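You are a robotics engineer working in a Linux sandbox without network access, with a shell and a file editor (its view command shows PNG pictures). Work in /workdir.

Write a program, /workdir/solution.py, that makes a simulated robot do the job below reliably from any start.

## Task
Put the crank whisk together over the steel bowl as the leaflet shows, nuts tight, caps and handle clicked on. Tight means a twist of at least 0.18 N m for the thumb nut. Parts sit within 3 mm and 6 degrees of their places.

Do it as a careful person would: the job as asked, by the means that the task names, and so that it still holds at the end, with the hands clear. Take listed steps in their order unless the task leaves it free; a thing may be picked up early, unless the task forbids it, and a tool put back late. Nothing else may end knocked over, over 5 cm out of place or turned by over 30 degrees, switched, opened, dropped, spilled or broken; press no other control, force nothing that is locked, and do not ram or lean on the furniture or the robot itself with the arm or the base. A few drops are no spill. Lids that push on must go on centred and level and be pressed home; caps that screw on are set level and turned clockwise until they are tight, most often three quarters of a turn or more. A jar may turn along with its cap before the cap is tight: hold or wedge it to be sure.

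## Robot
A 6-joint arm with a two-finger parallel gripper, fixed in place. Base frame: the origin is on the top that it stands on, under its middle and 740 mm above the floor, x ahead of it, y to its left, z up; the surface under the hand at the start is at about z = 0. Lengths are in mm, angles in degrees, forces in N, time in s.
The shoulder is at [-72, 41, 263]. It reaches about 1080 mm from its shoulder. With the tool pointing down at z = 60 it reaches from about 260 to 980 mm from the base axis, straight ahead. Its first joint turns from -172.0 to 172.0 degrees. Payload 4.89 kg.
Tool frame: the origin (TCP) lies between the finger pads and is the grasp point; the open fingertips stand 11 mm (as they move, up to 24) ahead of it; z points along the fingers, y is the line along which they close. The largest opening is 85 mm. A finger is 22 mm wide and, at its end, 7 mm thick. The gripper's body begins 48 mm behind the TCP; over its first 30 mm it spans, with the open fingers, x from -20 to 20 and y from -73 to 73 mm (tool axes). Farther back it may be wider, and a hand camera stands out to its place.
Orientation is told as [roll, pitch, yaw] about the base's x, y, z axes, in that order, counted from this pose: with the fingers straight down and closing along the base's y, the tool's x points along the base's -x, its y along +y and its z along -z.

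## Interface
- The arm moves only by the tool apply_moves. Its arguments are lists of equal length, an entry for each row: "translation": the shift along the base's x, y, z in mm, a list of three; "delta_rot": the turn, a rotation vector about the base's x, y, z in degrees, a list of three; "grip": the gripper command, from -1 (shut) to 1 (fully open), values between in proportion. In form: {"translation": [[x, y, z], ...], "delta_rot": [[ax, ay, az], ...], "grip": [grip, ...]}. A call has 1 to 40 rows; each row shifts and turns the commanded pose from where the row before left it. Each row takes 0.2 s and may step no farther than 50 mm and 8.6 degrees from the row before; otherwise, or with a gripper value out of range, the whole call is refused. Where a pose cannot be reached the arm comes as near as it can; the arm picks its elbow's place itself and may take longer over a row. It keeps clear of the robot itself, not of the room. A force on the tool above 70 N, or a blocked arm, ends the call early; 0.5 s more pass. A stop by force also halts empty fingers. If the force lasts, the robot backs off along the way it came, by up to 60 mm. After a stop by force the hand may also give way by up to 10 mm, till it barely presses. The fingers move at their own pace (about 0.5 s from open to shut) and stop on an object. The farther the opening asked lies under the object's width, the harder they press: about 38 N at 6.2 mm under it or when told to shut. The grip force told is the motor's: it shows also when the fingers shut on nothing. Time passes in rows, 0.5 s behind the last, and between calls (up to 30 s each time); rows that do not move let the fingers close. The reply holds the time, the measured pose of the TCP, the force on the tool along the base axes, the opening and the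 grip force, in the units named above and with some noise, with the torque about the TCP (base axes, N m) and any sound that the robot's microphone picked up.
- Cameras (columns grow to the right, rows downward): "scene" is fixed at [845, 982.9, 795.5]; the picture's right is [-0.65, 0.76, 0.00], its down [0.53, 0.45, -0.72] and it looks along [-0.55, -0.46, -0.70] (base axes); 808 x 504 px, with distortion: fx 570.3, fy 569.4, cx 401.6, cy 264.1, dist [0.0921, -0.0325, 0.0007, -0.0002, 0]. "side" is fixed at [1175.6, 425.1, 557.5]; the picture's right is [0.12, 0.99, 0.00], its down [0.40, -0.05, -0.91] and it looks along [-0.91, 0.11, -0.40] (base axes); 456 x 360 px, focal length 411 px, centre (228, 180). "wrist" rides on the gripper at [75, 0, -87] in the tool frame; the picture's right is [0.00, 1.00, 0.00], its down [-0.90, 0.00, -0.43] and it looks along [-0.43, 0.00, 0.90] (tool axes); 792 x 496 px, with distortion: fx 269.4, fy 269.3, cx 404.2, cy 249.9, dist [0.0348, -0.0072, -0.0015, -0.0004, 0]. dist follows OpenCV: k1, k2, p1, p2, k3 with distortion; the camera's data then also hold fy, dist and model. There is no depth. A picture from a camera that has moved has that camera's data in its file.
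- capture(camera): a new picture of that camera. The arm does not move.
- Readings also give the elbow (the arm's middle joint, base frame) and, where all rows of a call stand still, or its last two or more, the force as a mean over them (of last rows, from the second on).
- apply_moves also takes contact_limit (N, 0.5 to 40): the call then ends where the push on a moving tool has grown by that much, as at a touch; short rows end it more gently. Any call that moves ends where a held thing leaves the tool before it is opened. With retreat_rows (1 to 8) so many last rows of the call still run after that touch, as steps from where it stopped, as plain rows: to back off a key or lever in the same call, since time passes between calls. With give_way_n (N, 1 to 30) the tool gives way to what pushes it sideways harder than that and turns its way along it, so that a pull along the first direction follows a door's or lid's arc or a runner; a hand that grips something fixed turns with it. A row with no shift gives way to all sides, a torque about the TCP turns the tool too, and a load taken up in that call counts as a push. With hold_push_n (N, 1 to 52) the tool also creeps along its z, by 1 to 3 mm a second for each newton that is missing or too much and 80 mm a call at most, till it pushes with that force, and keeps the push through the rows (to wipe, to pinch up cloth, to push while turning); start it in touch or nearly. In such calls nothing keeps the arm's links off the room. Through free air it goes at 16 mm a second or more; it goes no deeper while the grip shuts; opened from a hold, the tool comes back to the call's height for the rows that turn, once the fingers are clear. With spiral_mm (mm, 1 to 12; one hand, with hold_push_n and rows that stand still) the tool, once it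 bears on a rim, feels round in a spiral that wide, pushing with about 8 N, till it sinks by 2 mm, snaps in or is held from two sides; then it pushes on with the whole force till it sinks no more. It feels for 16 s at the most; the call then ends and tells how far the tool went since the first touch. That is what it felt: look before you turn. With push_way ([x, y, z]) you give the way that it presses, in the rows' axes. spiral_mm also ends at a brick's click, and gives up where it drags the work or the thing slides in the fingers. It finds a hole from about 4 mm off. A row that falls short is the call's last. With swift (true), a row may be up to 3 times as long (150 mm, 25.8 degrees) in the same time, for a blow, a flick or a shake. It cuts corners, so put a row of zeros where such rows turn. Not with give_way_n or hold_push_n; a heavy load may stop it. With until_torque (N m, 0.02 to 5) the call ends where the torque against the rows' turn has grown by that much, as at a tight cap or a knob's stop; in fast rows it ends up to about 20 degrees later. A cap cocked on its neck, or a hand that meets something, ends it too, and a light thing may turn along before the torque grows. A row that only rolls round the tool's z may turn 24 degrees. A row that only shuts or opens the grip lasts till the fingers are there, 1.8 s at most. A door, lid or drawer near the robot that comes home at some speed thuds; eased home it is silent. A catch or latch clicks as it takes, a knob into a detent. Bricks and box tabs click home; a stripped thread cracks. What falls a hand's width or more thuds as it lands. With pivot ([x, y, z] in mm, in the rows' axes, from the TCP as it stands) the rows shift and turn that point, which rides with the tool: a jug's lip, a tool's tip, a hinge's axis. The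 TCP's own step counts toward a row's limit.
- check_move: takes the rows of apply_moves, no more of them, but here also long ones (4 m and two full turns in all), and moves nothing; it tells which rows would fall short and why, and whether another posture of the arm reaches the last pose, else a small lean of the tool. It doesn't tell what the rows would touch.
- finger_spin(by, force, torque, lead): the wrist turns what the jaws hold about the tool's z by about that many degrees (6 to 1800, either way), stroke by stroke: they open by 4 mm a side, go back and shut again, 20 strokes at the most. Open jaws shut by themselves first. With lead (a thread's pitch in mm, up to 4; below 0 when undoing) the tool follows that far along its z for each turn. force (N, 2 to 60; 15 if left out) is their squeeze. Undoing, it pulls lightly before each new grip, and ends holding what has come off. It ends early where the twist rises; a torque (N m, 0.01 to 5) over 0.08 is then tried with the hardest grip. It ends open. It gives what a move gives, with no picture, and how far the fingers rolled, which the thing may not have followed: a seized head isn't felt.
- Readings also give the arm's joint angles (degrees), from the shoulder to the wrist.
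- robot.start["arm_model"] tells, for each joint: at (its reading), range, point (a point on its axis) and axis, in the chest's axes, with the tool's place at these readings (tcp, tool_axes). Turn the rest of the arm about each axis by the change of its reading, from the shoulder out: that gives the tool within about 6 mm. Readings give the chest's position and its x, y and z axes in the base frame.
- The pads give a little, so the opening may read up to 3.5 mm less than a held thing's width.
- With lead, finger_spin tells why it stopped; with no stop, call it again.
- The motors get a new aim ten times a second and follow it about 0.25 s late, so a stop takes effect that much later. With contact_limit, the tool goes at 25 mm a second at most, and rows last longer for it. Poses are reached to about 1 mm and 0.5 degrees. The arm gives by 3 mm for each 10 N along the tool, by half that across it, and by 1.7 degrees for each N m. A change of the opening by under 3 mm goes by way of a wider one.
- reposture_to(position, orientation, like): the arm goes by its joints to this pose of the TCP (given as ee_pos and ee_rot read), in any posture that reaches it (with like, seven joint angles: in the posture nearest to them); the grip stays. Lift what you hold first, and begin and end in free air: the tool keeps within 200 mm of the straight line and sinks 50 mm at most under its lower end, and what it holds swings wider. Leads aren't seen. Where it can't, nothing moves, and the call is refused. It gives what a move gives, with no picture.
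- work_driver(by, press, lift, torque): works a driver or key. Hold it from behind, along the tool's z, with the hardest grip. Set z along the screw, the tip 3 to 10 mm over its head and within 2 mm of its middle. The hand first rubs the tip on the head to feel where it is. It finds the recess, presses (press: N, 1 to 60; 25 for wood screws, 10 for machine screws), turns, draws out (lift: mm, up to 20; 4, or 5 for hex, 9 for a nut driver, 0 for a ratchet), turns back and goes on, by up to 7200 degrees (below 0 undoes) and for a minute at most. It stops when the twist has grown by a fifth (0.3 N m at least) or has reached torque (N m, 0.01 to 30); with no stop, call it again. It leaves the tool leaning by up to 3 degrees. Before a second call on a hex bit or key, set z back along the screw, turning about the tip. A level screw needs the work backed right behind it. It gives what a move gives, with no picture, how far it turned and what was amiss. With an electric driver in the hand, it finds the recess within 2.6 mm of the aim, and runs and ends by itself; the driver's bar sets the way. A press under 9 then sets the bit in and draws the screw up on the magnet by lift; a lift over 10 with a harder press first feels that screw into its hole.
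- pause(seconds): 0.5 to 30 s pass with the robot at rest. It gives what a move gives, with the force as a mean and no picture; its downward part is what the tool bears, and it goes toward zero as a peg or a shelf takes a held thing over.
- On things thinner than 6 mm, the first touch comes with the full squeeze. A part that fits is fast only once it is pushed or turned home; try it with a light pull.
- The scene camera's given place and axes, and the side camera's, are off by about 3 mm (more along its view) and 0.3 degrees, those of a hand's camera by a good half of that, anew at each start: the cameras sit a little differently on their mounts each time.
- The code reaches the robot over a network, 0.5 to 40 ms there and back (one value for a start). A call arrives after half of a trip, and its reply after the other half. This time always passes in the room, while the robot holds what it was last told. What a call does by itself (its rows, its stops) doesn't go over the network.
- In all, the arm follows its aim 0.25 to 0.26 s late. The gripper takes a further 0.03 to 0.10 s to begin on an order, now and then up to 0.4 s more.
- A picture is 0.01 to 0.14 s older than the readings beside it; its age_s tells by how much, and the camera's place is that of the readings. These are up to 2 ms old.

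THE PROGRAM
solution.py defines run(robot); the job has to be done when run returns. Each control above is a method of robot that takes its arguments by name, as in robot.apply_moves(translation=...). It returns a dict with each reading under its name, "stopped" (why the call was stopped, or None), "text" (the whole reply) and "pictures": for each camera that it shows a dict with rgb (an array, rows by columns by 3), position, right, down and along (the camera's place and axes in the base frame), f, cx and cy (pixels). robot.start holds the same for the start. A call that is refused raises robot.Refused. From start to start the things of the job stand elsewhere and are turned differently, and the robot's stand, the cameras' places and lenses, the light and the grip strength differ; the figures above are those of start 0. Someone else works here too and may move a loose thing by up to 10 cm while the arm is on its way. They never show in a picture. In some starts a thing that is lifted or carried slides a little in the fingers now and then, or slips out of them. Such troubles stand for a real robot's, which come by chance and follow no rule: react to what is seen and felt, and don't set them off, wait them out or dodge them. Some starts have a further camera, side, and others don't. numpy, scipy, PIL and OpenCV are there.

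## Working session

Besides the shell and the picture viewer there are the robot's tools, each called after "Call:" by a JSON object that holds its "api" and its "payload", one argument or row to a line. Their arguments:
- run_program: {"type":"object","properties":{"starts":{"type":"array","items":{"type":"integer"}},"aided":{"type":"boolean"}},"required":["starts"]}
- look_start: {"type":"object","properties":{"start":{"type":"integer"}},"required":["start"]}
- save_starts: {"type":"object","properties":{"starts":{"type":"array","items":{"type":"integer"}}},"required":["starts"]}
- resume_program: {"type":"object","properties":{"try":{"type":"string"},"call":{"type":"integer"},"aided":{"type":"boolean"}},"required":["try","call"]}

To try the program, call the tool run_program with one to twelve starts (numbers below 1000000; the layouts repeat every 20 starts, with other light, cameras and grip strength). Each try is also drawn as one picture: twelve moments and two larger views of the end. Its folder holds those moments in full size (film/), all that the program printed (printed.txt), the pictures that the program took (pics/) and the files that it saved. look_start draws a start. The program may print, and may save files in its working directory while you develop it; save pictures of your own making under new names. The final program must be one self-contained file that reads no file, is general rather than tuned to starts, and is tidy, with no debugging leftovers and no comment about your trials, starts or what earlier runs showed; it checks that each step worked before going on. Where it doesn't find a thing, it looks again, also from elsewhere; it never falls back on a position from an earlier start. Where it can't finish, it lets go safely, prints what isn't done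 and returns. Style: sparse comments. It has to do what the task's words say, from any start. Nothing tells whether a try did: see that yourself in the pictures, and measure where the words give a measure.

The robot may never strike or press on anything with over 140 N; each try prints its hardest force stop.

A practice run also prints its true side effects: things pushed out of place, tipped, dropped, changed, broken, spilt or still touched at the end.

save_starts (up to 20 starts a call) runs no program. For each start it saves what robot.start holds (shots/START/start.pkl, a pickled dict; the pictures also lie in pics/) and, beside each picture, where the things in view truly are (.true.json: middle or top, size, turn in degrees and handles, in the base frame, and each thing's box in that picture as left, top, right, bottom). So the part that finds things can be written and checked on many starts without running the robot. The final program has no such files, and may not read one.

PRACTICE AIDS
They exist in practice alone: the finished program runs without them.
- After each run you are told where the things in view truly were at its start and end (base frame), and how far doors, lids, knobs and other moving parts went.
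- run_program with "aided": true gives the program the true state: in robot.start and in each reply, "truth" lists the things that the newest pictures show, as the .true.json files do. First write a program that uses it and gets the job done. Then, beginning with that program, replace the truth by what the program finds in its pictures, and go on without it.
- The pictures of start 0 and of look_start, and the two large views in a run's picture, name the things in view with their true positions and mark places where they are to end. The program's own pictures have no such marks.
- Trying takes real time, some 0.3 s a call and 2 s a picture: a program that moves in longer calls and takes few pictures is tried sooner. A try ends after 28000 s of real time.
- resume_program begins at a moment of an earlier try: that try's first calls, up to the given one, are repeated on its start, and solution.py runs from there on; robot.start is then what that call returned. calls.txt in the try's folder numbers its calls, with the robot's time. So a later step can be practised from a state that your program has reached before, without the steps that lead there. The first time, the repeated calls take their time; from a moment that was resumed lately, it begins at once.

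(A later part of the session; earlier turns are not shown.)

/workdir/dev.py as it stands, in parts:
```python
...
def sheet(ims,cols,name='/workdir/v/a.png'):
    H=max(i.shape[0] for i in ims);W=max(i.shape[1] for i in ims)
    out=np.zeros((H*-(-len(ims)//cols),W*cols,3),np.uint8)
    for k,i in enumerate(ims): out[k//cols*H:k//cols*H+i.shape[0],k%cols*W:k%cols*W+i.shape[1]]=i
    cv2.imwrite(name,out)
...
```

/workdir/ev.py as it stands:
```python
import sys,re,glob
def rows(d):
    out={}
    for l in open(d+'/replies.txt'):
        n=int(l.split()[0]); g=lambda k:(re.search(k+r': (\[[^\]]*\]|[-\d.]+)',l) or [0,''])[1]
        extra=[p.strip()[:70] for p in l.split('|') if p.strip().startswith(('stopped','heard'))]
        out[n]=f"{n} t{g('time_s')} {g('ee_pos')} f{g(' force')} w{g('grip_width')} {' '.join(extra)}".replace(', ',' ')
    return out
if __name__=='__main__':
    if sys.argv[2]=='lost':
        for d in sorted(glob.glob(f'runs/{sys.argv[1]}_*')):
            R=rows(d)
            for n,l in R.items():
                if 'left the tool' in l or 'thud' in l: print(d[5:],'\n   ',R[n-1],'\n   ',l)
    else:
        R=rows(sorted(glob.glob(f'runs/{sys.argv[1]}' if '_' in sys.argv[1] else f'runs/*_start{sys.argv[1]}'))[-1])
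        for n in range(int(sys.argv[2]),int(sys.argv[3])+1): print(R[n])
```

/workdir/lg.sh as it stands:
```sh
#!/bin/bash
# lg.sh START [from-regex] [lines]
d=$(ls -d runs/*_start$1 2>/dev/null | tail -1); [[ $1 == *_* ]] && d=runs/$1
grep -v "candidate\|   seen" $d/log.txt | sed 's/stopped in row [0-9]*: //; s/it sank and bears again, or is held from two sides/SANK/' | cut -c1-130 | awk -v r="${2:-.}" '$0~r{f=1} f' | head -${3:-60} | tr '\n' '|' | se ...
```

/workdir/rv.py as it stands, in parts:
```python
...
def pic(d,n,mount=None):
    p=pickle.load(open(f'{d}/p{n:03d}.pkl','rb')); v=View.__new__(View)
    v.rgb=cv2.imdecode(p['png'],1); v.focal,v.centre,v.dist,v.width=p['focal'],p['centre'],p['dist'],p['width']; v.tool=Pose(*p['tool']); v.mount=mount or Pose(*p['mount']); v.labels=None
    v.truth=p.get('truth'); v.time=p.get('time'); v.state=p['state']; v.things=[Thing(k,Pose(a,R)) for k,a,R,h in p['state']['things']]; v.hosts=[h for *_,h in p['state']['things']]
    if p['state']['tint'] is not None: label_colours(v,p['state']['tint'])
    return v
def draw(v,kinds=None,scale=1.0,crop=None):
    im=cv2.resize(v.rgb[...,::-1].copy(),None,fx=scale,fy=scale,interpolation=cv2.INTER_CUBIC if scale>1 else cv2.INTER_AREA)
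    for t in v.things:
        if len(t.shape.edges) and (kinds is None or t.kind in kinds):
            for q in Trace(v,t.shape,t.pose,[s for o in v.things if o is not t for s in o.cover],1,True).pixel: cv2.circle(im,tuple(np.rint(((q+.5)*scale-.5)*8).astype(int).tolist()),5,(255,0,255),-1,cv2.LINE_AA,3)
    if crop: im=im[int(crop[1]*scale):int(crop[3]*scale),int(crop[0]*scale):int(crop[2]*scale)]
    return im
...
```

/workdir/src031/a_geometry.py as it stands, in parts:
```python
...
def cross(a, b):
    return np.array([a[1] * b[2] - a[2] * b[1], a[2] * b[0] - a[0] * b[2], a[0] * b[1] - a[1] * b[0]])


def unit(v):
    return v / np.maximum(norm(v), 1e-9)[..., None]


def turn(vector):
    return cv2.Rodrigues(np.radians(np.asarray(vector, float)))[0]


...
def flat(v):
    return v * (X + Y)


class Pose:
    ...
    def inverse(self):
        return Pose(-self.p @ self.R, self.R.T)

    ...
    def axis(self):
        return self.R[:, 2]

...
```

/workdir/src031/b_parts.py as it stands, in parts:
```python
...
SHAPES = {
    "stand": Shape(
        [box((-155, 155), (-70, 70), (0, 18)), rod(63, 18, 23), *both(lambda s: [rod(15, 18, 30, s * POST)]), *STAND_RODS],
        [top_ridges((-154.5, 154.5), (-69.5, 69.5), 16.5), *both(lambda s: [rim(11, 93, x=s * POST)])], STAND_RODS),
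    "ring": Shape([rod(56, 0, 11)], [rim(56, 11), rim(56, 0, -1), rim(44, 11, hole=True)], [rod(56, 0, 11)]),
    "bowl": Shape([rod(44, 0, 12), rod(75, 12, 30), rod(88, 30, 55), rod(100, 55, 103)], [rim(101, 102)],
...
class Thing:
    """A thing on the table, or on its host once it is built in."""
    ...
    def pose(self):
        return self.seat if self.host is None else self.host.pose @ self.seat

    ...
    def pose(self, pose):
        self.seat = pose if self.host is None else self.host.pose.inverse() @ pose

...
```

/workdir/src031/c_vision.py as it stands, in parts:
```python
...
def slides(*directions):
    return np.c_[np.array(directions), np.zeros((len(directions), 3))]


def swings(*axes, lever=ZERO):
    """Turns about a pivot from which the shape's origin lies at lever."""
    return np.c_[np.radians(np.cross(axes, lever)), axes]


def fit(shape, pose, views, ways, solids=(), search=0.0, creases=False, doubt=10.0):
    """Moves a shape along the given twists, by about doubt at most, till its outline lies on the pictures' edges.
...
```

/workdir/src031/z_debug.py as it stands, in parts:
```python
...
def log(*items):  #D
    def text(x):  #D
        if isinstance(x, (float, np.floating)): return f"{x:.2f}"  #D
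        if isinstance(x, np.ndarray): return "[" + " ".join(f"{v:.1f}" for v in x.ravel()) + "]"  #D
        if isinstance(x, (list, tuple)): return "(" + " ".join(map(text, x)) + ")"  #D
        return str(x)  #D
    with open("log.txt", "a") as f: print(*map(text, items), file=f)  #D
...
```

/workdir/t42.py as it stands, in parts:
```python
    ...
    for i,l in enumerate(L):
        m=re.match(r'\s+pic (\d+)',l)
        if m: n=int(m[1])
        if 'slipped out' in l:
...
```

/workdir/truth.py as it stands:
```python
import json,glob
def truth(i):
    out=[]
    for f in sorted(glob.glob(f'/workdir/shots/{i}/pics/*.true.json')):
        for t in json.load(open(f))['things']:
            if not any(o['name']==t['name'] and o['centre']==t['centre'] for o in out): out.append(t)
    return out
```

View /workdir/v/b.png

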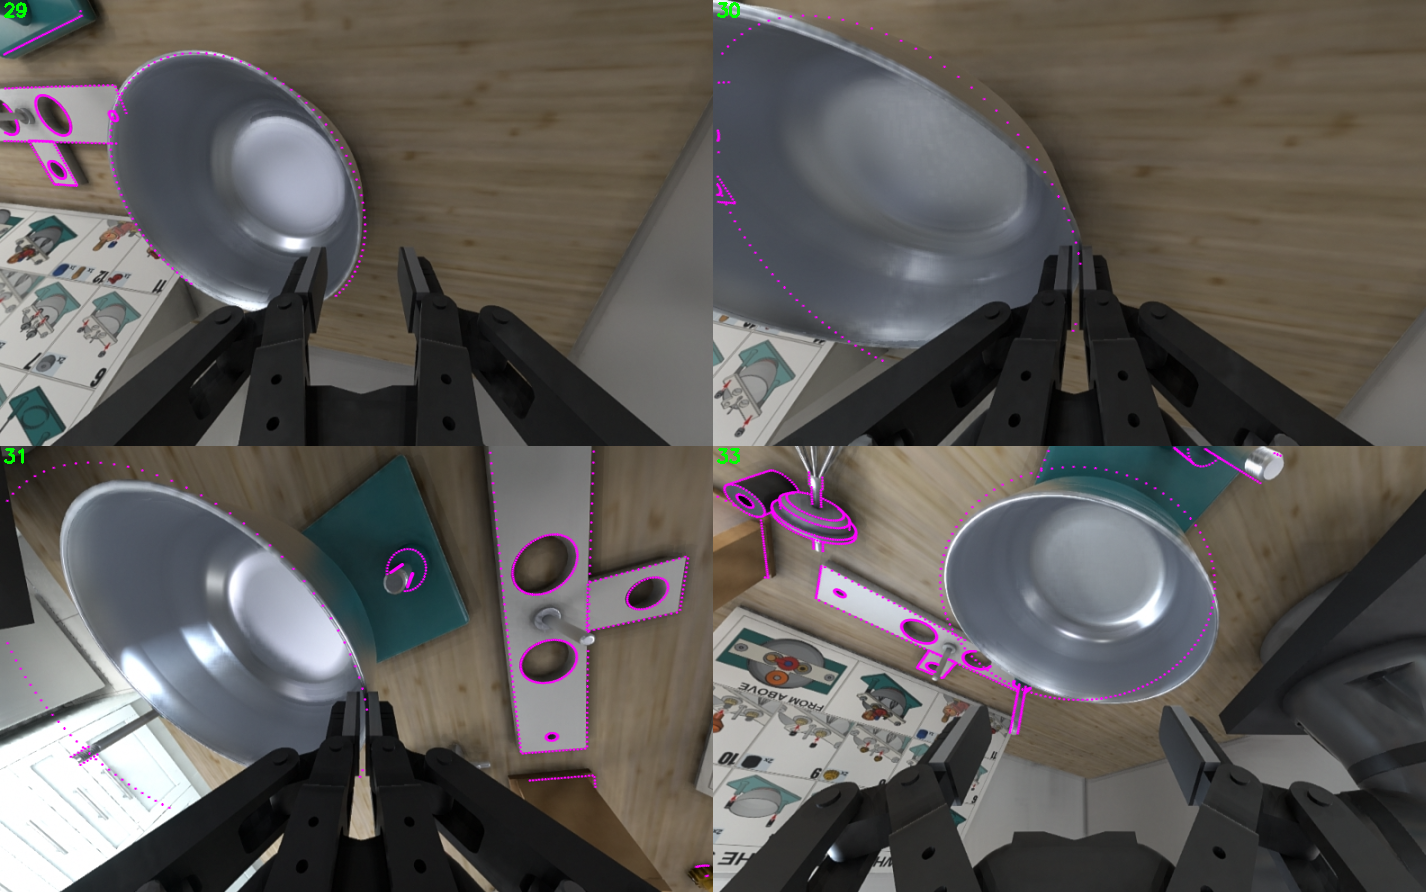

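```bash
cd /workdir && cat dev.py sc.py | head -70; for d in runs/03[01]_*; do echo -n "$d: "; grep -v "pic\|candidate" $d/log.txt | sed -n '/== bowl 0/,/== spacer 0/p' | grep "held \[\|confirm" | head -4 | tr '\n' '|' | sed 's/  */ /g' | cut -c1-200; echo; done
cat > t57.py <<'E'
from rv import *
import re
from ev import rows
for d in sorted(glob.glob('runs/03[01]_*')):
    R=rows(d); out=[]
    ks=[n for n in R if n>1 and re.search(r' w(3[6-9]|4[0-2])\.',R[n-1]) and re.search(r' w[0-6]\.',R[n])]
    n=ks[0]; print(d[-2:],' ; '.join(' '.join(R[k].split()[2:]) for k in range(n-3,n+2))[:230])
E
python3 t57.py
```

```text
import glob,pickle,sys,os
for _f in sorted(glob.glob('/workdir/src/*.py')): exec(compile(open(_f).read(),_f,'exec'))
np.set_printoptions(precision=2,suppress=True,linewidth=170)
def nominal():
    s,c=np.sin(np.radians(25.46)),np.cos(np.radians(25.46))
    return Pose([75,0,-87],np.c_[[0,1,0],[-c,0,-s],[-s,0,c]])
def loadview(n,mount):
    p=pickle.load(open(n if n.endswith('.pkl') else n+'.pkl','rb'))
    return View(p,Pose(p['ee_pos'],Rotation.from_euler('xyz',p['ee_rot'],degrees=True).as_matrix()@DOWN),p.get('grip') or 85,mount)
def overlay(view,items,scale=3,pad=25,solids=(),creases=False,size=None):
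    tr=[Trace(view,sh,pose,solids,3,creases) for sh,pose in items]
    px=np.vstack([t.pixel for t in tr])
    if not len(px): px=view.project(items[0][1].p)[None]
    H,W=view.rgb.shape[:2]
    lo=np.clip(px.min(0)-pad,0,[W-9,H-9]).astype(int); hi=np.clip(px.max(0)+pad,lo+8,[W,H]).astype(int)
    if size: scale=min(size/(hi-lo).max(),8)
    im=cv2.resize(view.rgb[lo[1]:hi[1],lo[0]:hi[0],::-1].copy(),None,fx=scale,fy=scale,interpolation=cv2.INTER_CUBIC)
    for q in px: cv2.circle(im,tuple(np.rint(((q-lo+.5)*scale-.5)*8).astype(int).tolist()),8,(255,0,255),-1,cv2.LINE_AA,3)
    return im
def sheet(ims,cols,name='/workdir/v/a.png'):
    H=max(i.shape[0] for i in ims);W=max(i.shape[1] for i in ims)
    out=np.zeros((H*-(-len(ims)//cols),W*cols,3),np.uint8)
    for k,i in enumerate(ims): out[k//cols*H:k//cols*H+i.shape[0],k%cols*W:k%cols*W+i.shape[1]]=i
    cv2.imwrite(name,out)
def mount1():
    return Pose([74.05,0.19,-87.74],turn([0.03,-0.03,-0.15])@nominal().R)
def pview(view,o,u,v,w,h,s,st=10):
    o,u,v=map(lambda a:np.asarray(a,float),(o,u,v))
    A,B=np.meshgrid((np.arange(int(w*s))+.5)/s-w/2,h/2-(np.arange(int(h*s))+.5)/s)
    uv=view.project(o+A[...,None]*u+B[...,None]*v).astype(np.float32)
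    im=cv2.remap(view.rgb,uv[...,0],uv[...,1],cv2.INTER_CUBIC)[...,::-1].copy()
    import geo
    return geo.grid(im,w,h,s,st)
def tri(views,uvs):
    A=np.zeros((3,3)); b=np.zeros(3)
    for v,uv in zip(views,uvs):
        d=v.rays(np.array([uv],float))[0]; M=np.eye(3)-np.outer(d,d); A+=M; b+=M@v.camera.p
    return np.linalg.solve(A,b)
from truth import truth as _truth
KIND={'whisk stand':'stand','bowl ring':'ring','footed steel bowl':'bowl','gear bridge':'bridge','spacer':'spacer','wire whisk':'whisk','small gear':'gear','crank gear':'crank','sugar funnel':'funnel','thumb nut':'nut','spindle cap':'cap','axle cap':'blue cap','crank knob':'handle'}
def truth_poses(T):
    out=[]
    for t in T:
        k=KIND.get(t['name'],t['name']); c=np.array(t['centre'],float); P=upright([c[0],c[1],t['foot_top_z'][0]],t['yaw'])
        if k=='bridge': P=P.shifted(-27.5*P.R[:,1])
        if k=='crank': P=P.shifted(-14.5*P.R[:,0])
        if k=='whisk': P=upright(c)
        out.append((k,P))
    return out
def loadsv(d):
    D=pickle.load(open(d+'/sv.pkl','rb'))
    for k in 'VBK':
        out=[]
        for x in D[k]: v=View.__new__(View); v.__dict__.update(x); out.append(v)
        D[k]=out
    return D
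from rv import *
class FakeArm:
    def __init__(s,tool,w): s.tool=s.pose=s.aim=tool; s.width=s.opening=w
    def reaches(s,p): return True
    def follow(s,p,*a,**k): s.tool=s.pose=s.aim=p[-1]
def scene_at(d,n):
    v=pic(d,n); sc=Scene.__new__(Scene); sc.arm=FakeArm(v.tool,v.width); sc.mount=v.mount; sc.lens=pic(d,n); st=v.state
    sc.things=v.things; sc.tint=st['tint']; sc.half=st['half']; sc.table=Pose(*st['table']); sc.arm.held=None
    poses=[t.pose for t in v.things]
    for t,h,p in zip(v.things,v.hosts,poses):
        if h is not None:
            t.host=sc.arm if h<0 else v.things[h]; t.seat=(v.tool if h<0 else poses[h]).inverse()@p
            if h<0: sc.arm.held=t
    sc.unknown=[]; sc.reserved=[]; sc.sought=set(); sc.fallen={}; sc.walls=[]; first=next(P for P in (pickle.load(open(f,"rb"))["state"]["things"] for f in sorted(glob.glob(d+"/p*.pkl"))) if len(P)>=5); now=sc.things; sc.things=[Thing(k,Pose(a,R)) for k,a,R,h in first]; sc.raise_walls(); sc.things=now; return sc,v
runs/030_start20:  confirm [-244.9 373.4 0.0] [-1.4 2.3 0.0] 0.82| held [-0.9 -0.0 0.0] 0.37|

runs/030_start24:  confirm [338.6 369.4 0.0] [2.7 1.4 0.0] 0.88| held [-0.3 -0.0 0.0] 0.36|

runs/030_start27:  confirm [335.4 195.0 0.0] [1.6 -0.9 0.0] 0.73| held [1.6 0.0 -0.0] 0.24|

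runs/030_start30:  confirm [-26.1 272.9 0.0] [-0.6 2.9 0.0] 0.78| held [1.2 0.0 -0.0] 0.57|

runs/030_start31:  confirm [452.5 29.4 0.0] [1.9 -2.3 0.0] 0.69| held [-1.7 -0.0 0.0] 0.22|

runs/030_start32:  confirm [71.1 416.5 0.0] [0.4 1.3 0.0] 0.86| held [-4.3 0.0 -0.0] 0.36|

runs/030_start34:  confirm [68.3 272.6 0.0] [2.3 0.7 0.0] 0.87| held [0.7 -0.0 0.0] 0.36|

runs/030_start35:  confirm [479.8 -18.3 0.0] [3.1 -1.2 0.0] 0.94| held [-3.7 -0.0 -0.0] 0.30|

runs/030_start36:  confirm [-433.1 331.4 0.0] [-1.2 1.5 0.0] 0.81| held [-0.5 -0.0 -0.0] 0.38|

runs/030_start39:  confirm [151.8 430.5 0.0] [1.0 -0.3 0.0] 0.91| held [2.5 -0.0 -0.0] 0.33|

runs/031_start40:  confirm [-243.7 371.9 0.0] [0.3 -1.5 0.0] 0.81| held [-1.3 0.0 0.0] 0.24|

runs/031_start41:  confirm [-3.4 489.0 0.0] [1.1 0.4 0.0] 0.89| held [1.1 -0.0 0.0] 0.29|

runs/031_start42:  confirm [382.2 300.1 0.0] [0.9 -2.6 0.0] 0.88| held [0.0 0.0 -0.0] 0.10|

runs/031_start43:  confirm [346.4 380.6 0.0] [2.3 1.6 0.0] 0.75| held [-1.8 0.0 -0.0] 0.38|

runs/031_start44:  confirm [338.1 369.9 0.0] [4.0 -3.4 0.0] 0.72| confirm [401.4 371.1 0.0] [1.6 -0.4 0.0] 0.88| held [2.4 -0.0 -0.0] 0.36|

runs/031_start45:  confirm [362.9 319.4 -0.0] [2.6 0.4 0.0] 0.85| held [-5.3 -0.0 0.0] 0.28|

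runs/031_start46:  confirm [358.9 183.1 0.0] [0.2 -2.2 0.0] 0.75| held [0.8 -0.0 0.0] 0.21|

runs/031_start47:  confirm [336.0 195.7 0.0] [1.3 0.6 0.0] 0.78| held [2.4 0.0 -0.0] 0.30|

runs/031_start48:  confirm [57.1 545.4 0.0] [0.5 0.8 0.0] 0.87| held [-3.2 0.0 -0.0] 0.19|

runs/031_start49:  confirm [114.8 315.7 0.0] [1.7 0.1 0.0] 0.86| held [-0.2 0.0 -0.0] 0.43|

20 [-315.2 304.8 105.5] f[0.4 -0.2 0.8] w38.2 ; [-314.5 304.1 102.8] f[0.8 -1.0 0.6] w38.2 ; [-314.6 303.9 102.9] f[-0.5 0.1 0.4] w38.2 ; [-314.4 303.8 102.2] f[0.8 -0.6 0.7] w5.2 ; [-314.6 303.8 143.4] f[0.2 0.9 -2.4] w5.2
24 [242.5 431.2 165.8] f[-1.3 -0.1 0.5] w38.4 ; [245.6 432.2 166.1] f[0.8 0.7 0.2] w38.4 ; [256.8 424.7 104.1] f[-0.3 0.3 0.9] w38.4 ; [256.9 424.6 103.8] f[0.3 -0.3 0.3] w2.6 ; [256.4 424.4 142.1] f[0.5 -0.6 -3.6] w2.6
27 [310.7 289.6 103.6] f[0.0 0.6 0.0] w38.3 ; [310.8 289.8 103.1] f[-0.7 -0.1 0.2] w38.3 ; [310.4 290.1 103.0] f[1.1 0.4 0.6] w38.3 ; [311.2 289.9 103.4] f[0.2 0.2 0.0] w4.1 ; [311.0 290.6 141.9] f[0.2 0.9 -3.3] w4.1
30 [-123.4 328.6 166.1] f[-0.1 0.8 -0.1] w38.2 ; [-111.5 321.8 104.8] f[-0.8 0.0 0.0] w38.2 ; [-111.7 321.8 102.4] f[0.2 0.3 -0.2] w38.2 ; [-111.7 321.8 102.1] f[-0.2 0.0 -0.1] w3.6 ; [-111.3 321.6 142.0] f[0.1 -0.5 -3.5] w3.6
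31 [448.4 144.6 166.7] f[-0.4 0.3 -0.4] w37.9 ; [452.6 141.2 165.6] f[0.3 0.1 0.2] w37.9 ; [451.2 128.0 104.0] f[0.7 -0.1 -0.3] w37.9 ; [451.6 127.7 103.5] f[-1.1 0.2 -0.6] w4.5 ; [453.4 127.5 141.9] f[0.2 0.5 -2.6] w4.5
32 [-41.4 416.2 166.7] f[0.2 -0.1 -0.5] w38.0 ; [-41.2 416.1 165.9] f[-0.6 0.1 -0.8] w38.0 ; [-27.4 416.1 104.1] f[-0.3 0.4 -0.6] w38.0 ; [-27.3 416.1 103.6] f[-0.5 -0.9 -0.2] w4.7 ; [-27.2 415.9 143.1] f[0.0 0.1 -2.7] w4.7
34 [-3.4 358.3 165.8] f[-0.1 0.5 -0.4] w38.5 ; [4.0 348.2 103.7] f[-0.3 0.1 0.4] w38.5 ; [5.5 348.1 102.7] f[0.7 -0.2 0.4] w38.5 ; [5.5 348.0 102.0] f[0.6 0.9 0.0] w4.5 ; [4.7 348.1 141.6] f[-0.3 0.0 -3.3] w4.5
35 [495.5 79.1 102.5] f[0.2 -0.1 -0.3] w38.0 ; [496.6 78.6 103.7] f[-0.2 0.2 0.0] w38.0 ; [496.2 78.5 103.4] f[-0.5 0.0 0.2] w38.0 ; [495.8 78.6 102.9] f[-1.4 -0.5 0.3] w4.1 ; [495.6 78.5 143.3] f[0.7 0.7 -2.1] w4.1
36 [-495.6 238.2 165.9] f[-0.7 -0.3 -0.2] w38.4 ; [-487.3 249.2 103.8] f[-0.5 -0.1 0.0] w38.4 ; [-487.4 249.2 102.8] f[-0.2 0.4 0.1] w38.4 ; [-487.2 249.1 102.3] f[-0.5 -0.1 0.6] w4.8 ; [-487.6 249.2 142.7] f[0.1 0.2 -2.6] w4.8
39 [40.6 450.8 165.7] f[0.2 0.1 0.1] w37.9 ; [53.8 447.4 104.0] f[0.0 -0.6 -0.3] w37.9 ; [55.3 447.8 102.1] f[0.1 0.6 0.7] w37.9 ; [55.0 447.4 101.5] f[0.0 -0.2 0.7] w2.9 ; [54.4 449.6 143.2] f[0.4 -0.5 -2.9] w2.9
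40 [-322.3 293.9 165.5] f[-0.3 -0.8 0.0] w38.5 ; [-322.7 292.8 165.6] f[-0.8 0.4 0.3] w38.5 ; [-314.0 302.2 103.5] f[-0.4 -0.4 -0.4] w38.5 ; [-313.6 302.4 103.0] f[0.2 0.7 -0.4] w4.7 ; [-314.6 302.2 142.5] f[0.1 0.2 -2.8] w4.7
41 [-100.4 472.4 102.8] f[-0.2 0.9 -0.4] w38.1 ; [-100.8 471.5 103.3] f[0.0 0.1 -0.5] w38.1 ; [-100.8 471.4 103.2] f[-0.2 -0.4 -0.2] w38.1 ; [-100.7 471.4 102.8] f[-0.3 -0.7 -0.2] w4.6 ; [-101.3 471.3 142.5] f[-0.1 0.3 -2.6] w4.6
42 [312.1 370.4 102.5] f[-0.5 1.7 2.7] w39.7 ; [311.7 368.8 101.4] f[-0.2 -0.9 0.2] w38.9 ; [312.7 369.8 102.8] f[-0.5 -0.7 0.1] w38.9 ; [312.5 369.7 103.6] f[-0.5 0.0 1.4] w4.0 ; [312.2 369.7 142.6] f[-0.7 0.8 -2.3] w3.7
43 [254.2 444.6 165.5] f[1.2 -0.1 -0.7] w37.7 ; [265.0 437.9 103.6] f[0.2 0.2 0.7] w37.7 ; [265.4 436.9 102.5] f[-0.2 0.0 0.1] w37.7 ; [265.6 437.0 101.8] f[-0.9 -0.7 0.0] w4.8 ; [265.4 437.0 143.0] f[0.2 -0.3 -1.9] w4.8
44 [246.4 435.1 166.0] f[0.0 -0.6 -0.6] w38.0 ; [257.0 428.0 104.6] f[-0.4 0.0 0.0] w38.0 ; [257.4 426.4 103.2] f[-0.2 -1.0 0.1] w38.0 ; [257.4 426.4 103.2] f[0.5 0.1 1.1] w0.2 ; [257.4 426.4 103.1] f[-0.4 0.0 0.5] w37.8
45 [292.0 388.5 104.1] f[0.2 0.0 0.0] w38.0 ; [291.9 388.3 103.1] f[-0.7 0.2 0.0] w38.0 ; [293.1 388.7 103.2] f[-1.0 -0.8 -0.1] w38.0 ; [293.0 388.6 103.7] f[-0.6 -0.4 -0.6] w2.7 ; [293.8 388.6 142.9] f[1.0 -0.2 -2.6] w2.7
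46 [488.2 -145.2 129.4] f[-0.4 0.4 -0.3] w85.3 ; [329.7 292.1 167.0] f[0.4 -0.7 -0.4] w38.1 ; [333.5 278.8 104.1] f[0.1 -0.1 0.1] w38.1 ; [334.5 279.1 104.7] f[0.1 0.1 -0.2] w2.8 ; [332.9 277.7 142.8] f[-0.5 0.2 -2.8] w2.8
47 [304.9 302.9 165.6] f[-0.7 -0.1 0.7] w38.3 ; [307.6 303.5 165.4] f[-0.2 0.1 0.1] w38.3 ; [310.5 290.9 103.8] f[-0.4 0.5 0.2] w38.3 ; [310.3 291.0 103.8] f[-0.1 -0.3 -1.0] w4.0 ; [310.1 291.2 142.9] f[0.0 0.6 -1.7] w4.0
48 [423.5 300.1 125.2] f[-0.1 -0.1 -0.7] w85.2 ; [-54.5 544.6 165.3] f[-0.1 0.1 -0.5] w38.4 ; [-41.4 545.2 103.5] f[0.0 -0.1 0.4] w38.4 ; [-41.3 545.2 103.0] f[-0.1 -0.4 0.2] w4.1 ; [-41.0 546.1 141.2] f[-0.4 0.1 -3.6] w4.1
49 [366.7 59.9 127.5] f[-0.5 -0.3 0.3] w85.1 ; [27.8 386.5 166.1] f[-0.4 -0.3 0.5] w38.6 ; [38.4 378.1 103.4] f[0.3 0.0 0.4] w38.6 ; [38.4 377.9 102.8] f[0.2 -1.1 -1.3] w3.2 ; [39.5 378.7 142.0] f[0.1 -0.6 -3.2] w3.2
```

```bash
cd /workdir && cat > t58.py <<'E'
from rv import *
import re,time
def hang(v,pose,cover):
    tool=v.tool; lever=pose.p-tool.p
    out=unit(flat(lever)); tan=cross(Z,out)
    ways=np.r_[swings(tan,Z,out,lever=lever),slides(Z)]
    res=[]
    for a,b,c in itertools.product((-6,0,6,12,18,24),(-8,0,8),(-10,0,10)):
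        R=turn(a*tan+b*Z+c*out); p0=Pose(tool.p+R@lever,R@pose.R)
        lv=p0.p-tool.p
        w=np.r_[swings(tan,Z,out,lever=lv),slides(Z)]
        res.append(fit(SHAPES['bowl'],p0,[v],w,cover,4,True,6))
    return max(res,key=lambda r:r[1]),out
ims=[]
for d in sorted(glob.glob('runs/03[01]_*')):
    L=open(d+'/log.txt').read(); seg=L[L.index('== bowl 0'):]
    n1=int(re.search(r'pic (\d+)\n +held',seg)[1]); n2=int(re.search(r'pic (\d+)\n +in hand',seg)[1])
    v2=pic(d,n2); b=[t for t in v2.things if t.kind=='bowl'][0]; seat=v2.tool.inverse()@b.pose
    s=d[-2:]
    for n in (n1,n2):
        v=pic(d,n); t0=time.time()
        (p,m),out=hang(v,v.tool@seat,[])
        s+=f" | n{n} m{m:.2f} droop{np.degrees(np.arcsin(p.axis@out)):.1f} side{np.degrees(np.arcsin(p.axis@cross(Z,out))):.1f} d{p.p-(v.tool@seat).p}"
        if d[-2:] in('42','48','45'): v.things=[Thing('bowl',p)]; ims.append(draw(v,None,0.8))
    print(s,round(time.time()-t0,1))
sheet(ims,2)
E
python3 t58.py
```

```text
20 | n31 m0.84 droop-0.4 side0.3 d[-1.03  2.77  1.84] | n32 m0.80 droop-0.0 side-0.0 d[1.22 0.31 1.85] 1.8
24 | n31 m0.59 droop0.2 side-0.9 d[1.49 1.17 2.14] | n32 m0.81 droop-0.4 side-0.3 d[ 0.65 -1.56  1.83] 1.7
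27 | n29 m0.73 droop-0.8 side-0.0 d[ 0.61 -2.35  2.84] | n30 m0.69 droop-0.5 side-0.8 d[ 0.6  -0.85  2.36] 2.4
30 | n34 m0.79 droop-0.3 side-0.0 d[ 0.41 -0.93  1.49] | n35 m0.78 droop0.4 side-0.1 d[-0.34  0.22 -0.09] 1.8
31 | n35 m0.56 droop-0.8 side0.3 d[ 0.84 -2.22  0.08] | n36 m0.53 droop-0.8 side-0.2 d[-1.27 -1.68  1.09] 3.2
32 | n33 m0.63 droop0.4 side-0.6 d[0.16 4.75 2.48] | n34 m0.77 droop-0.4 side-0.1 d[ 1.1  -2.89  1.31] 2.1
34 | n31 m0.65 droop0.3 side-0.3 d[0.74 0.29 2.47] | n32 m0.75 droop-1.3 side-0.7 d[-1.35 -2.54  1.63] 2.6
35 | n38 m0.74 droop-0.7 side0.8 d[ 3.3  -2.55  1.97] | n39 m0.71 droop-1.0 side0.1 d[-2.73 -1.5   0.36] 1.9
36 | n34 m0.72 droop-0.2 side0.1 d[0.7  0.78 1.79] | n35 m0.75 droop-0.9 side0.2 d[ 1.53 -0.36  1.19] 2.5
39 | n34 m0.90 droop-1.1 side-0.1 d[ 2.22 -1.93  1.31] | n35 m0.74 droop-0.2 side0.1 d[-1.92 -1.12  1.64] 2.9
40 | n28 m0.57 droop-0.4 side0.1 d[1.21 0.87 1.42] | n29 m0.58 droop-1.1 side-0.1 d[ 3.21 -0.    1.39] 2.1
41 | n31 m0.59 droop-0.5 side0.4 d[ 2.04 -1.46  0.56] | n32 m0.77 droop-0.3 side-0.4 d[ 1.75 -0.09  1.47] 3.0
42 | n30 m0.27 droop-6.0 side-1.2 d[  3.87 -10.32   6.23] | n31 m0.50 droop-4.7 side-11.3 d[  2.45 -22.03  13.29] 2.8
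43 | n31 m0.70 droop-0.1 side-0.1 d[ 0.7  -0.13  1.63] | n32 m0.80 droop-0.2 side-0.3 d[ 1.01 -1.22  2.04] 1.7
44 | n37 m0.65 droop-0.3 side-0.0 d[ 0.91 -0.94  1.92] | n38 m0.71 droop-0.5 side-1.0 d[-0.96 -1.05  0.56] 2.1
45 | n31 m0.62 droop-2.2 side0.7 d[ 4.81 -1.89  0.93] | n32 m0.84 droop-1.3 side0.1 d[ 0.82 -4.07  2.81] 3.6
46 | n46 m0.78 droop-0.7 side-0.1 d[ 2.27 -1.21  3.41] | n47 m0.87 droop-0.9 side-0.3 d[ 0.57 -2.31  3.26] 2.8
47 | n31 m0.62 droop-0.7 side0.2 d[-0.04 -2.05  0.86] | n32 m0.78 droop-0.9 side-0.2 d[-3.  -1.1  2.7] 2.0
48 | n31 m0.50 droop-0.7 side0.6 d[2.24 1.99 0.54] | n32 m0.80 droop-0.0 side-0.5 d[3.86 2.35 2.41] 3.2
49 | n31 m0.79 droop-0.7 side-0.0 d[ 1.68 -0.9   1.45] | n32 m0.79 droop-0.5 side-0.7 d[-1.92 -0.85  1.64] 2.9
```

View /workdir/v/a.png

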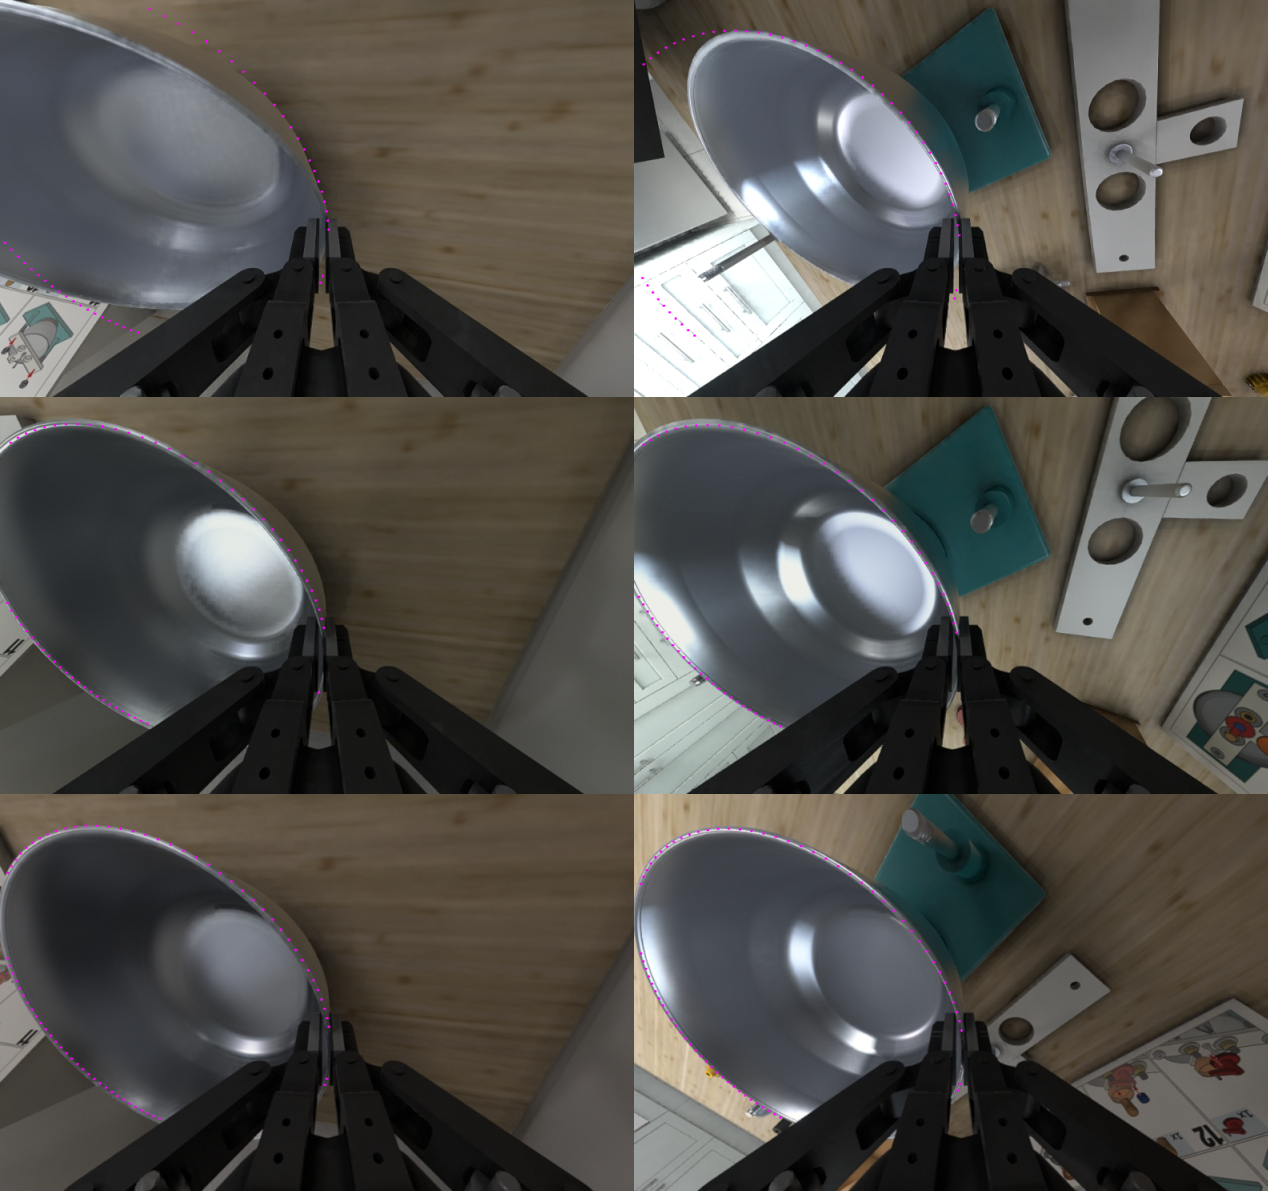

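```bash
cd /workdir && for s in 44 46; do echo "--- $s"; sed -n '1,/== ring 0/p' runs/031_start$s/log.txt | grep "candidate \(cap\|blue\|spacer\|nut\|handle\)\|mount" | cut -c1-120; done; ./lg.sh 46 "== cap 0" 22;  ./lg.sh 44 "== cap 0" 12; python3 rv.py 44 2 0.9 - 104 108 206 210; cp v/a.png v/b.png; python3 rv.py 46 2 0.9 - 111 115 130 131
```

```text
--- 44
mount [74.6 0.4 -89.4]
  candidate blue cap [729.9 -319.6 0.0] 0.00 0.90 0.89
  candidate handle [886.3 -150.8 0.0] 0.00 0.66 0.58
  candidate spacer [860.7 -371.6 0.0] 0.00 0.66 0.94
  candidate spacer [961.0 -314.2 0.0] 0.00 0.52 0.88
  candidate nut [415.3 -260.3 0.0] 0.00 0.81 0.69
  candidate nut [622.4 -235.8 0.0] 0.00 0.59 0.70
  candidate cap [392.7 -201.9 0.0] 0.00 0.82 0.97
  candidate cap [308.9 723.0 0.0] 0.00 0.28 0.42
  candidate cap [604.5 -59.3 0.0] 0.00 0.21 0.21
  candidate cap [731.5 -321.4 0.0] 0.00 0.20 0.96
--- 46
  candidate spacer [519.9 -355.1 0.0] 0.00 0.29 0.22
  candidate nut [483.9 -301.1 0.0] 0.00 0.42 0.05
  candidate nut [300.9 -199.1 0.0] 0.00 0.26 0.12
  candidate nut [861.9 -241.1 0.0] 0.00 0.23 0.00
  candidate cap [514.3 -364.5 0.0] 0.00 0.68 0.97
  candidate cap [309.9 -175.1 0.0] 0.00 0.24 0.09
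  candidate cap [361.1 -24.2 0.0] 0.00 0.20 0.37
  candidate cap [480.9 -310.1 0.0] 0.00 0.20 0.00
  candidate nut [483.9 -301.1 0.0] 0.00 0.42 0.05
  candidate nut [300.9 -199.1 0.0] 0.00 0.26 0.12
  candidate nut [861.9 -241.1 0.0] 0.00 0.23 0.00
  candidate cap [309.9 -175.1 0.0] 0.00 0.24 0.09
  candidate cap [361.1 -24.2 0.0] 0.00 0.20 0.37
  candidate cap [480.9 -310.1 0.0] 0.00 0.20 0.00
  candidate nut [481.4 -314.8 14.5] 90.00 0.58 0.18
  candidate nut [829.5 -232.1 14.5] 90.00 0.52 0.00
  candidate nut [809.0 -248.1 32.5] 90.00 0.50 0.00
  candidate nut [788.0 -245.1 32.5] 90.00 0.38 0.00
  candidate nut [730.8 -227.1 14.5] 90.00 0.36 0.00
  candidate nut [365.8 -116.5 32.5] 90.00 0.36 0.10
  candidate nut [829.5 -232.1 14.5] 90.00 0.52 0.00
  candidate nut [809.0 -248.1 32.5] 90.00 0.50 0.00
  candidate nut [788.0 -245.1 32.5] 90.00 0.38 0.00
  candidate nut [730.8 -227.1 14.5] 90.00 0.36 0.00
  candidate nut [365.8 -116.5 32.5] 90.00 0.36 0.10
  candidate nut [308.8 -191.5 14.5] 90.00 0.34 0.06
  candidate cap [526.4 -261.6 25.7] 90.00 0.39 0.02
  candidate cap [365.0 -28.4 7.7] 90.00 0.38 0.48
  candidate cap [587.9 -23.7 25.7] 90.00 0.35 0.24
  candidate cap [466.8 46.8 7.7] 90.00 0.34 0.42
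  candidate cap [497.9 22.5 7.7] 90.00 0.34 0.27
  candidate cap [526.4 -261.6 25.7] 90.00 0.39 0.02
  candidate cap [587.9 -23.7 25.7] 90.00 0.35 0.24
  candidate cap [466.8 46.8 7.7] 90.00 0.34 0.42
  candidate cap [497.9 22.5 7.7] 90.00 0.34 0.27
  candidate cap [411.0 -10.7 7.7] 90.00 0.33 0.33
mount [74.5 1.0 -86.9]
  candidate blue cap [692.9 -588.8 0.0] 0.00 0.83 0.81
  candidate handle [628.7 -560.5 0.0] 0.00 0.68 0.62
  candidate spacer [868.8 -487.6 0.0] 0.00 0.73 0.89
  candidate spacer [439.8 -446.8 0.0] 0.00 0.67 0.89
  candidate nut [767.2 -609.4 0.0] 0.00 0.78 0.52
  candidate nut [475.9 -404.9 0.0] 0.00 0.69 0.58
== cap 0 1193.90 161.34|plan cap 0 0 16 34 1.89 ([0 0 40.0])|pic 107|confirm [511.4 -365.0 0] [0.9 -0.7 0] 0.94|width 15.70 16|pic 108|held [0.1 0 0] 0.69|pic 109|in hand 0.25 0.58|at [0.8 -0.3 9.5] [-0.3 0.6 5.6]|at [0.9 -0.4 9.5] [0 0.5 6.0]|! call 336 SANK heard: snap|felt [-0.7 -1.4 0.6] [-0.2 -0.4 2.0]|pic 110|share 1
== cap 0 1230.40 164.14|plan cap 90 90 16 34 13.38 ([0 0 40.0])|pic 111|confirm [477.0 57.6 7.7] [0 0 0] 0.04|pic 112|pic 113|pic 114|
== cap 0 1050.40 122.07|plan cap 0 8 16 34 3.37 ([0 0 40.0])|pic 100|confirm [392.8 -201.9 0] [0.1 0 0] 0.95|width 16 16|pic 101|held [-0.2 0 0] 0.63|pic 102|in hand 0.03 0.66|! call 309 None heard: snap|at [-0.1 -0.6 0.5] [-1.8 0.6 6.1]|pic 103|
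```

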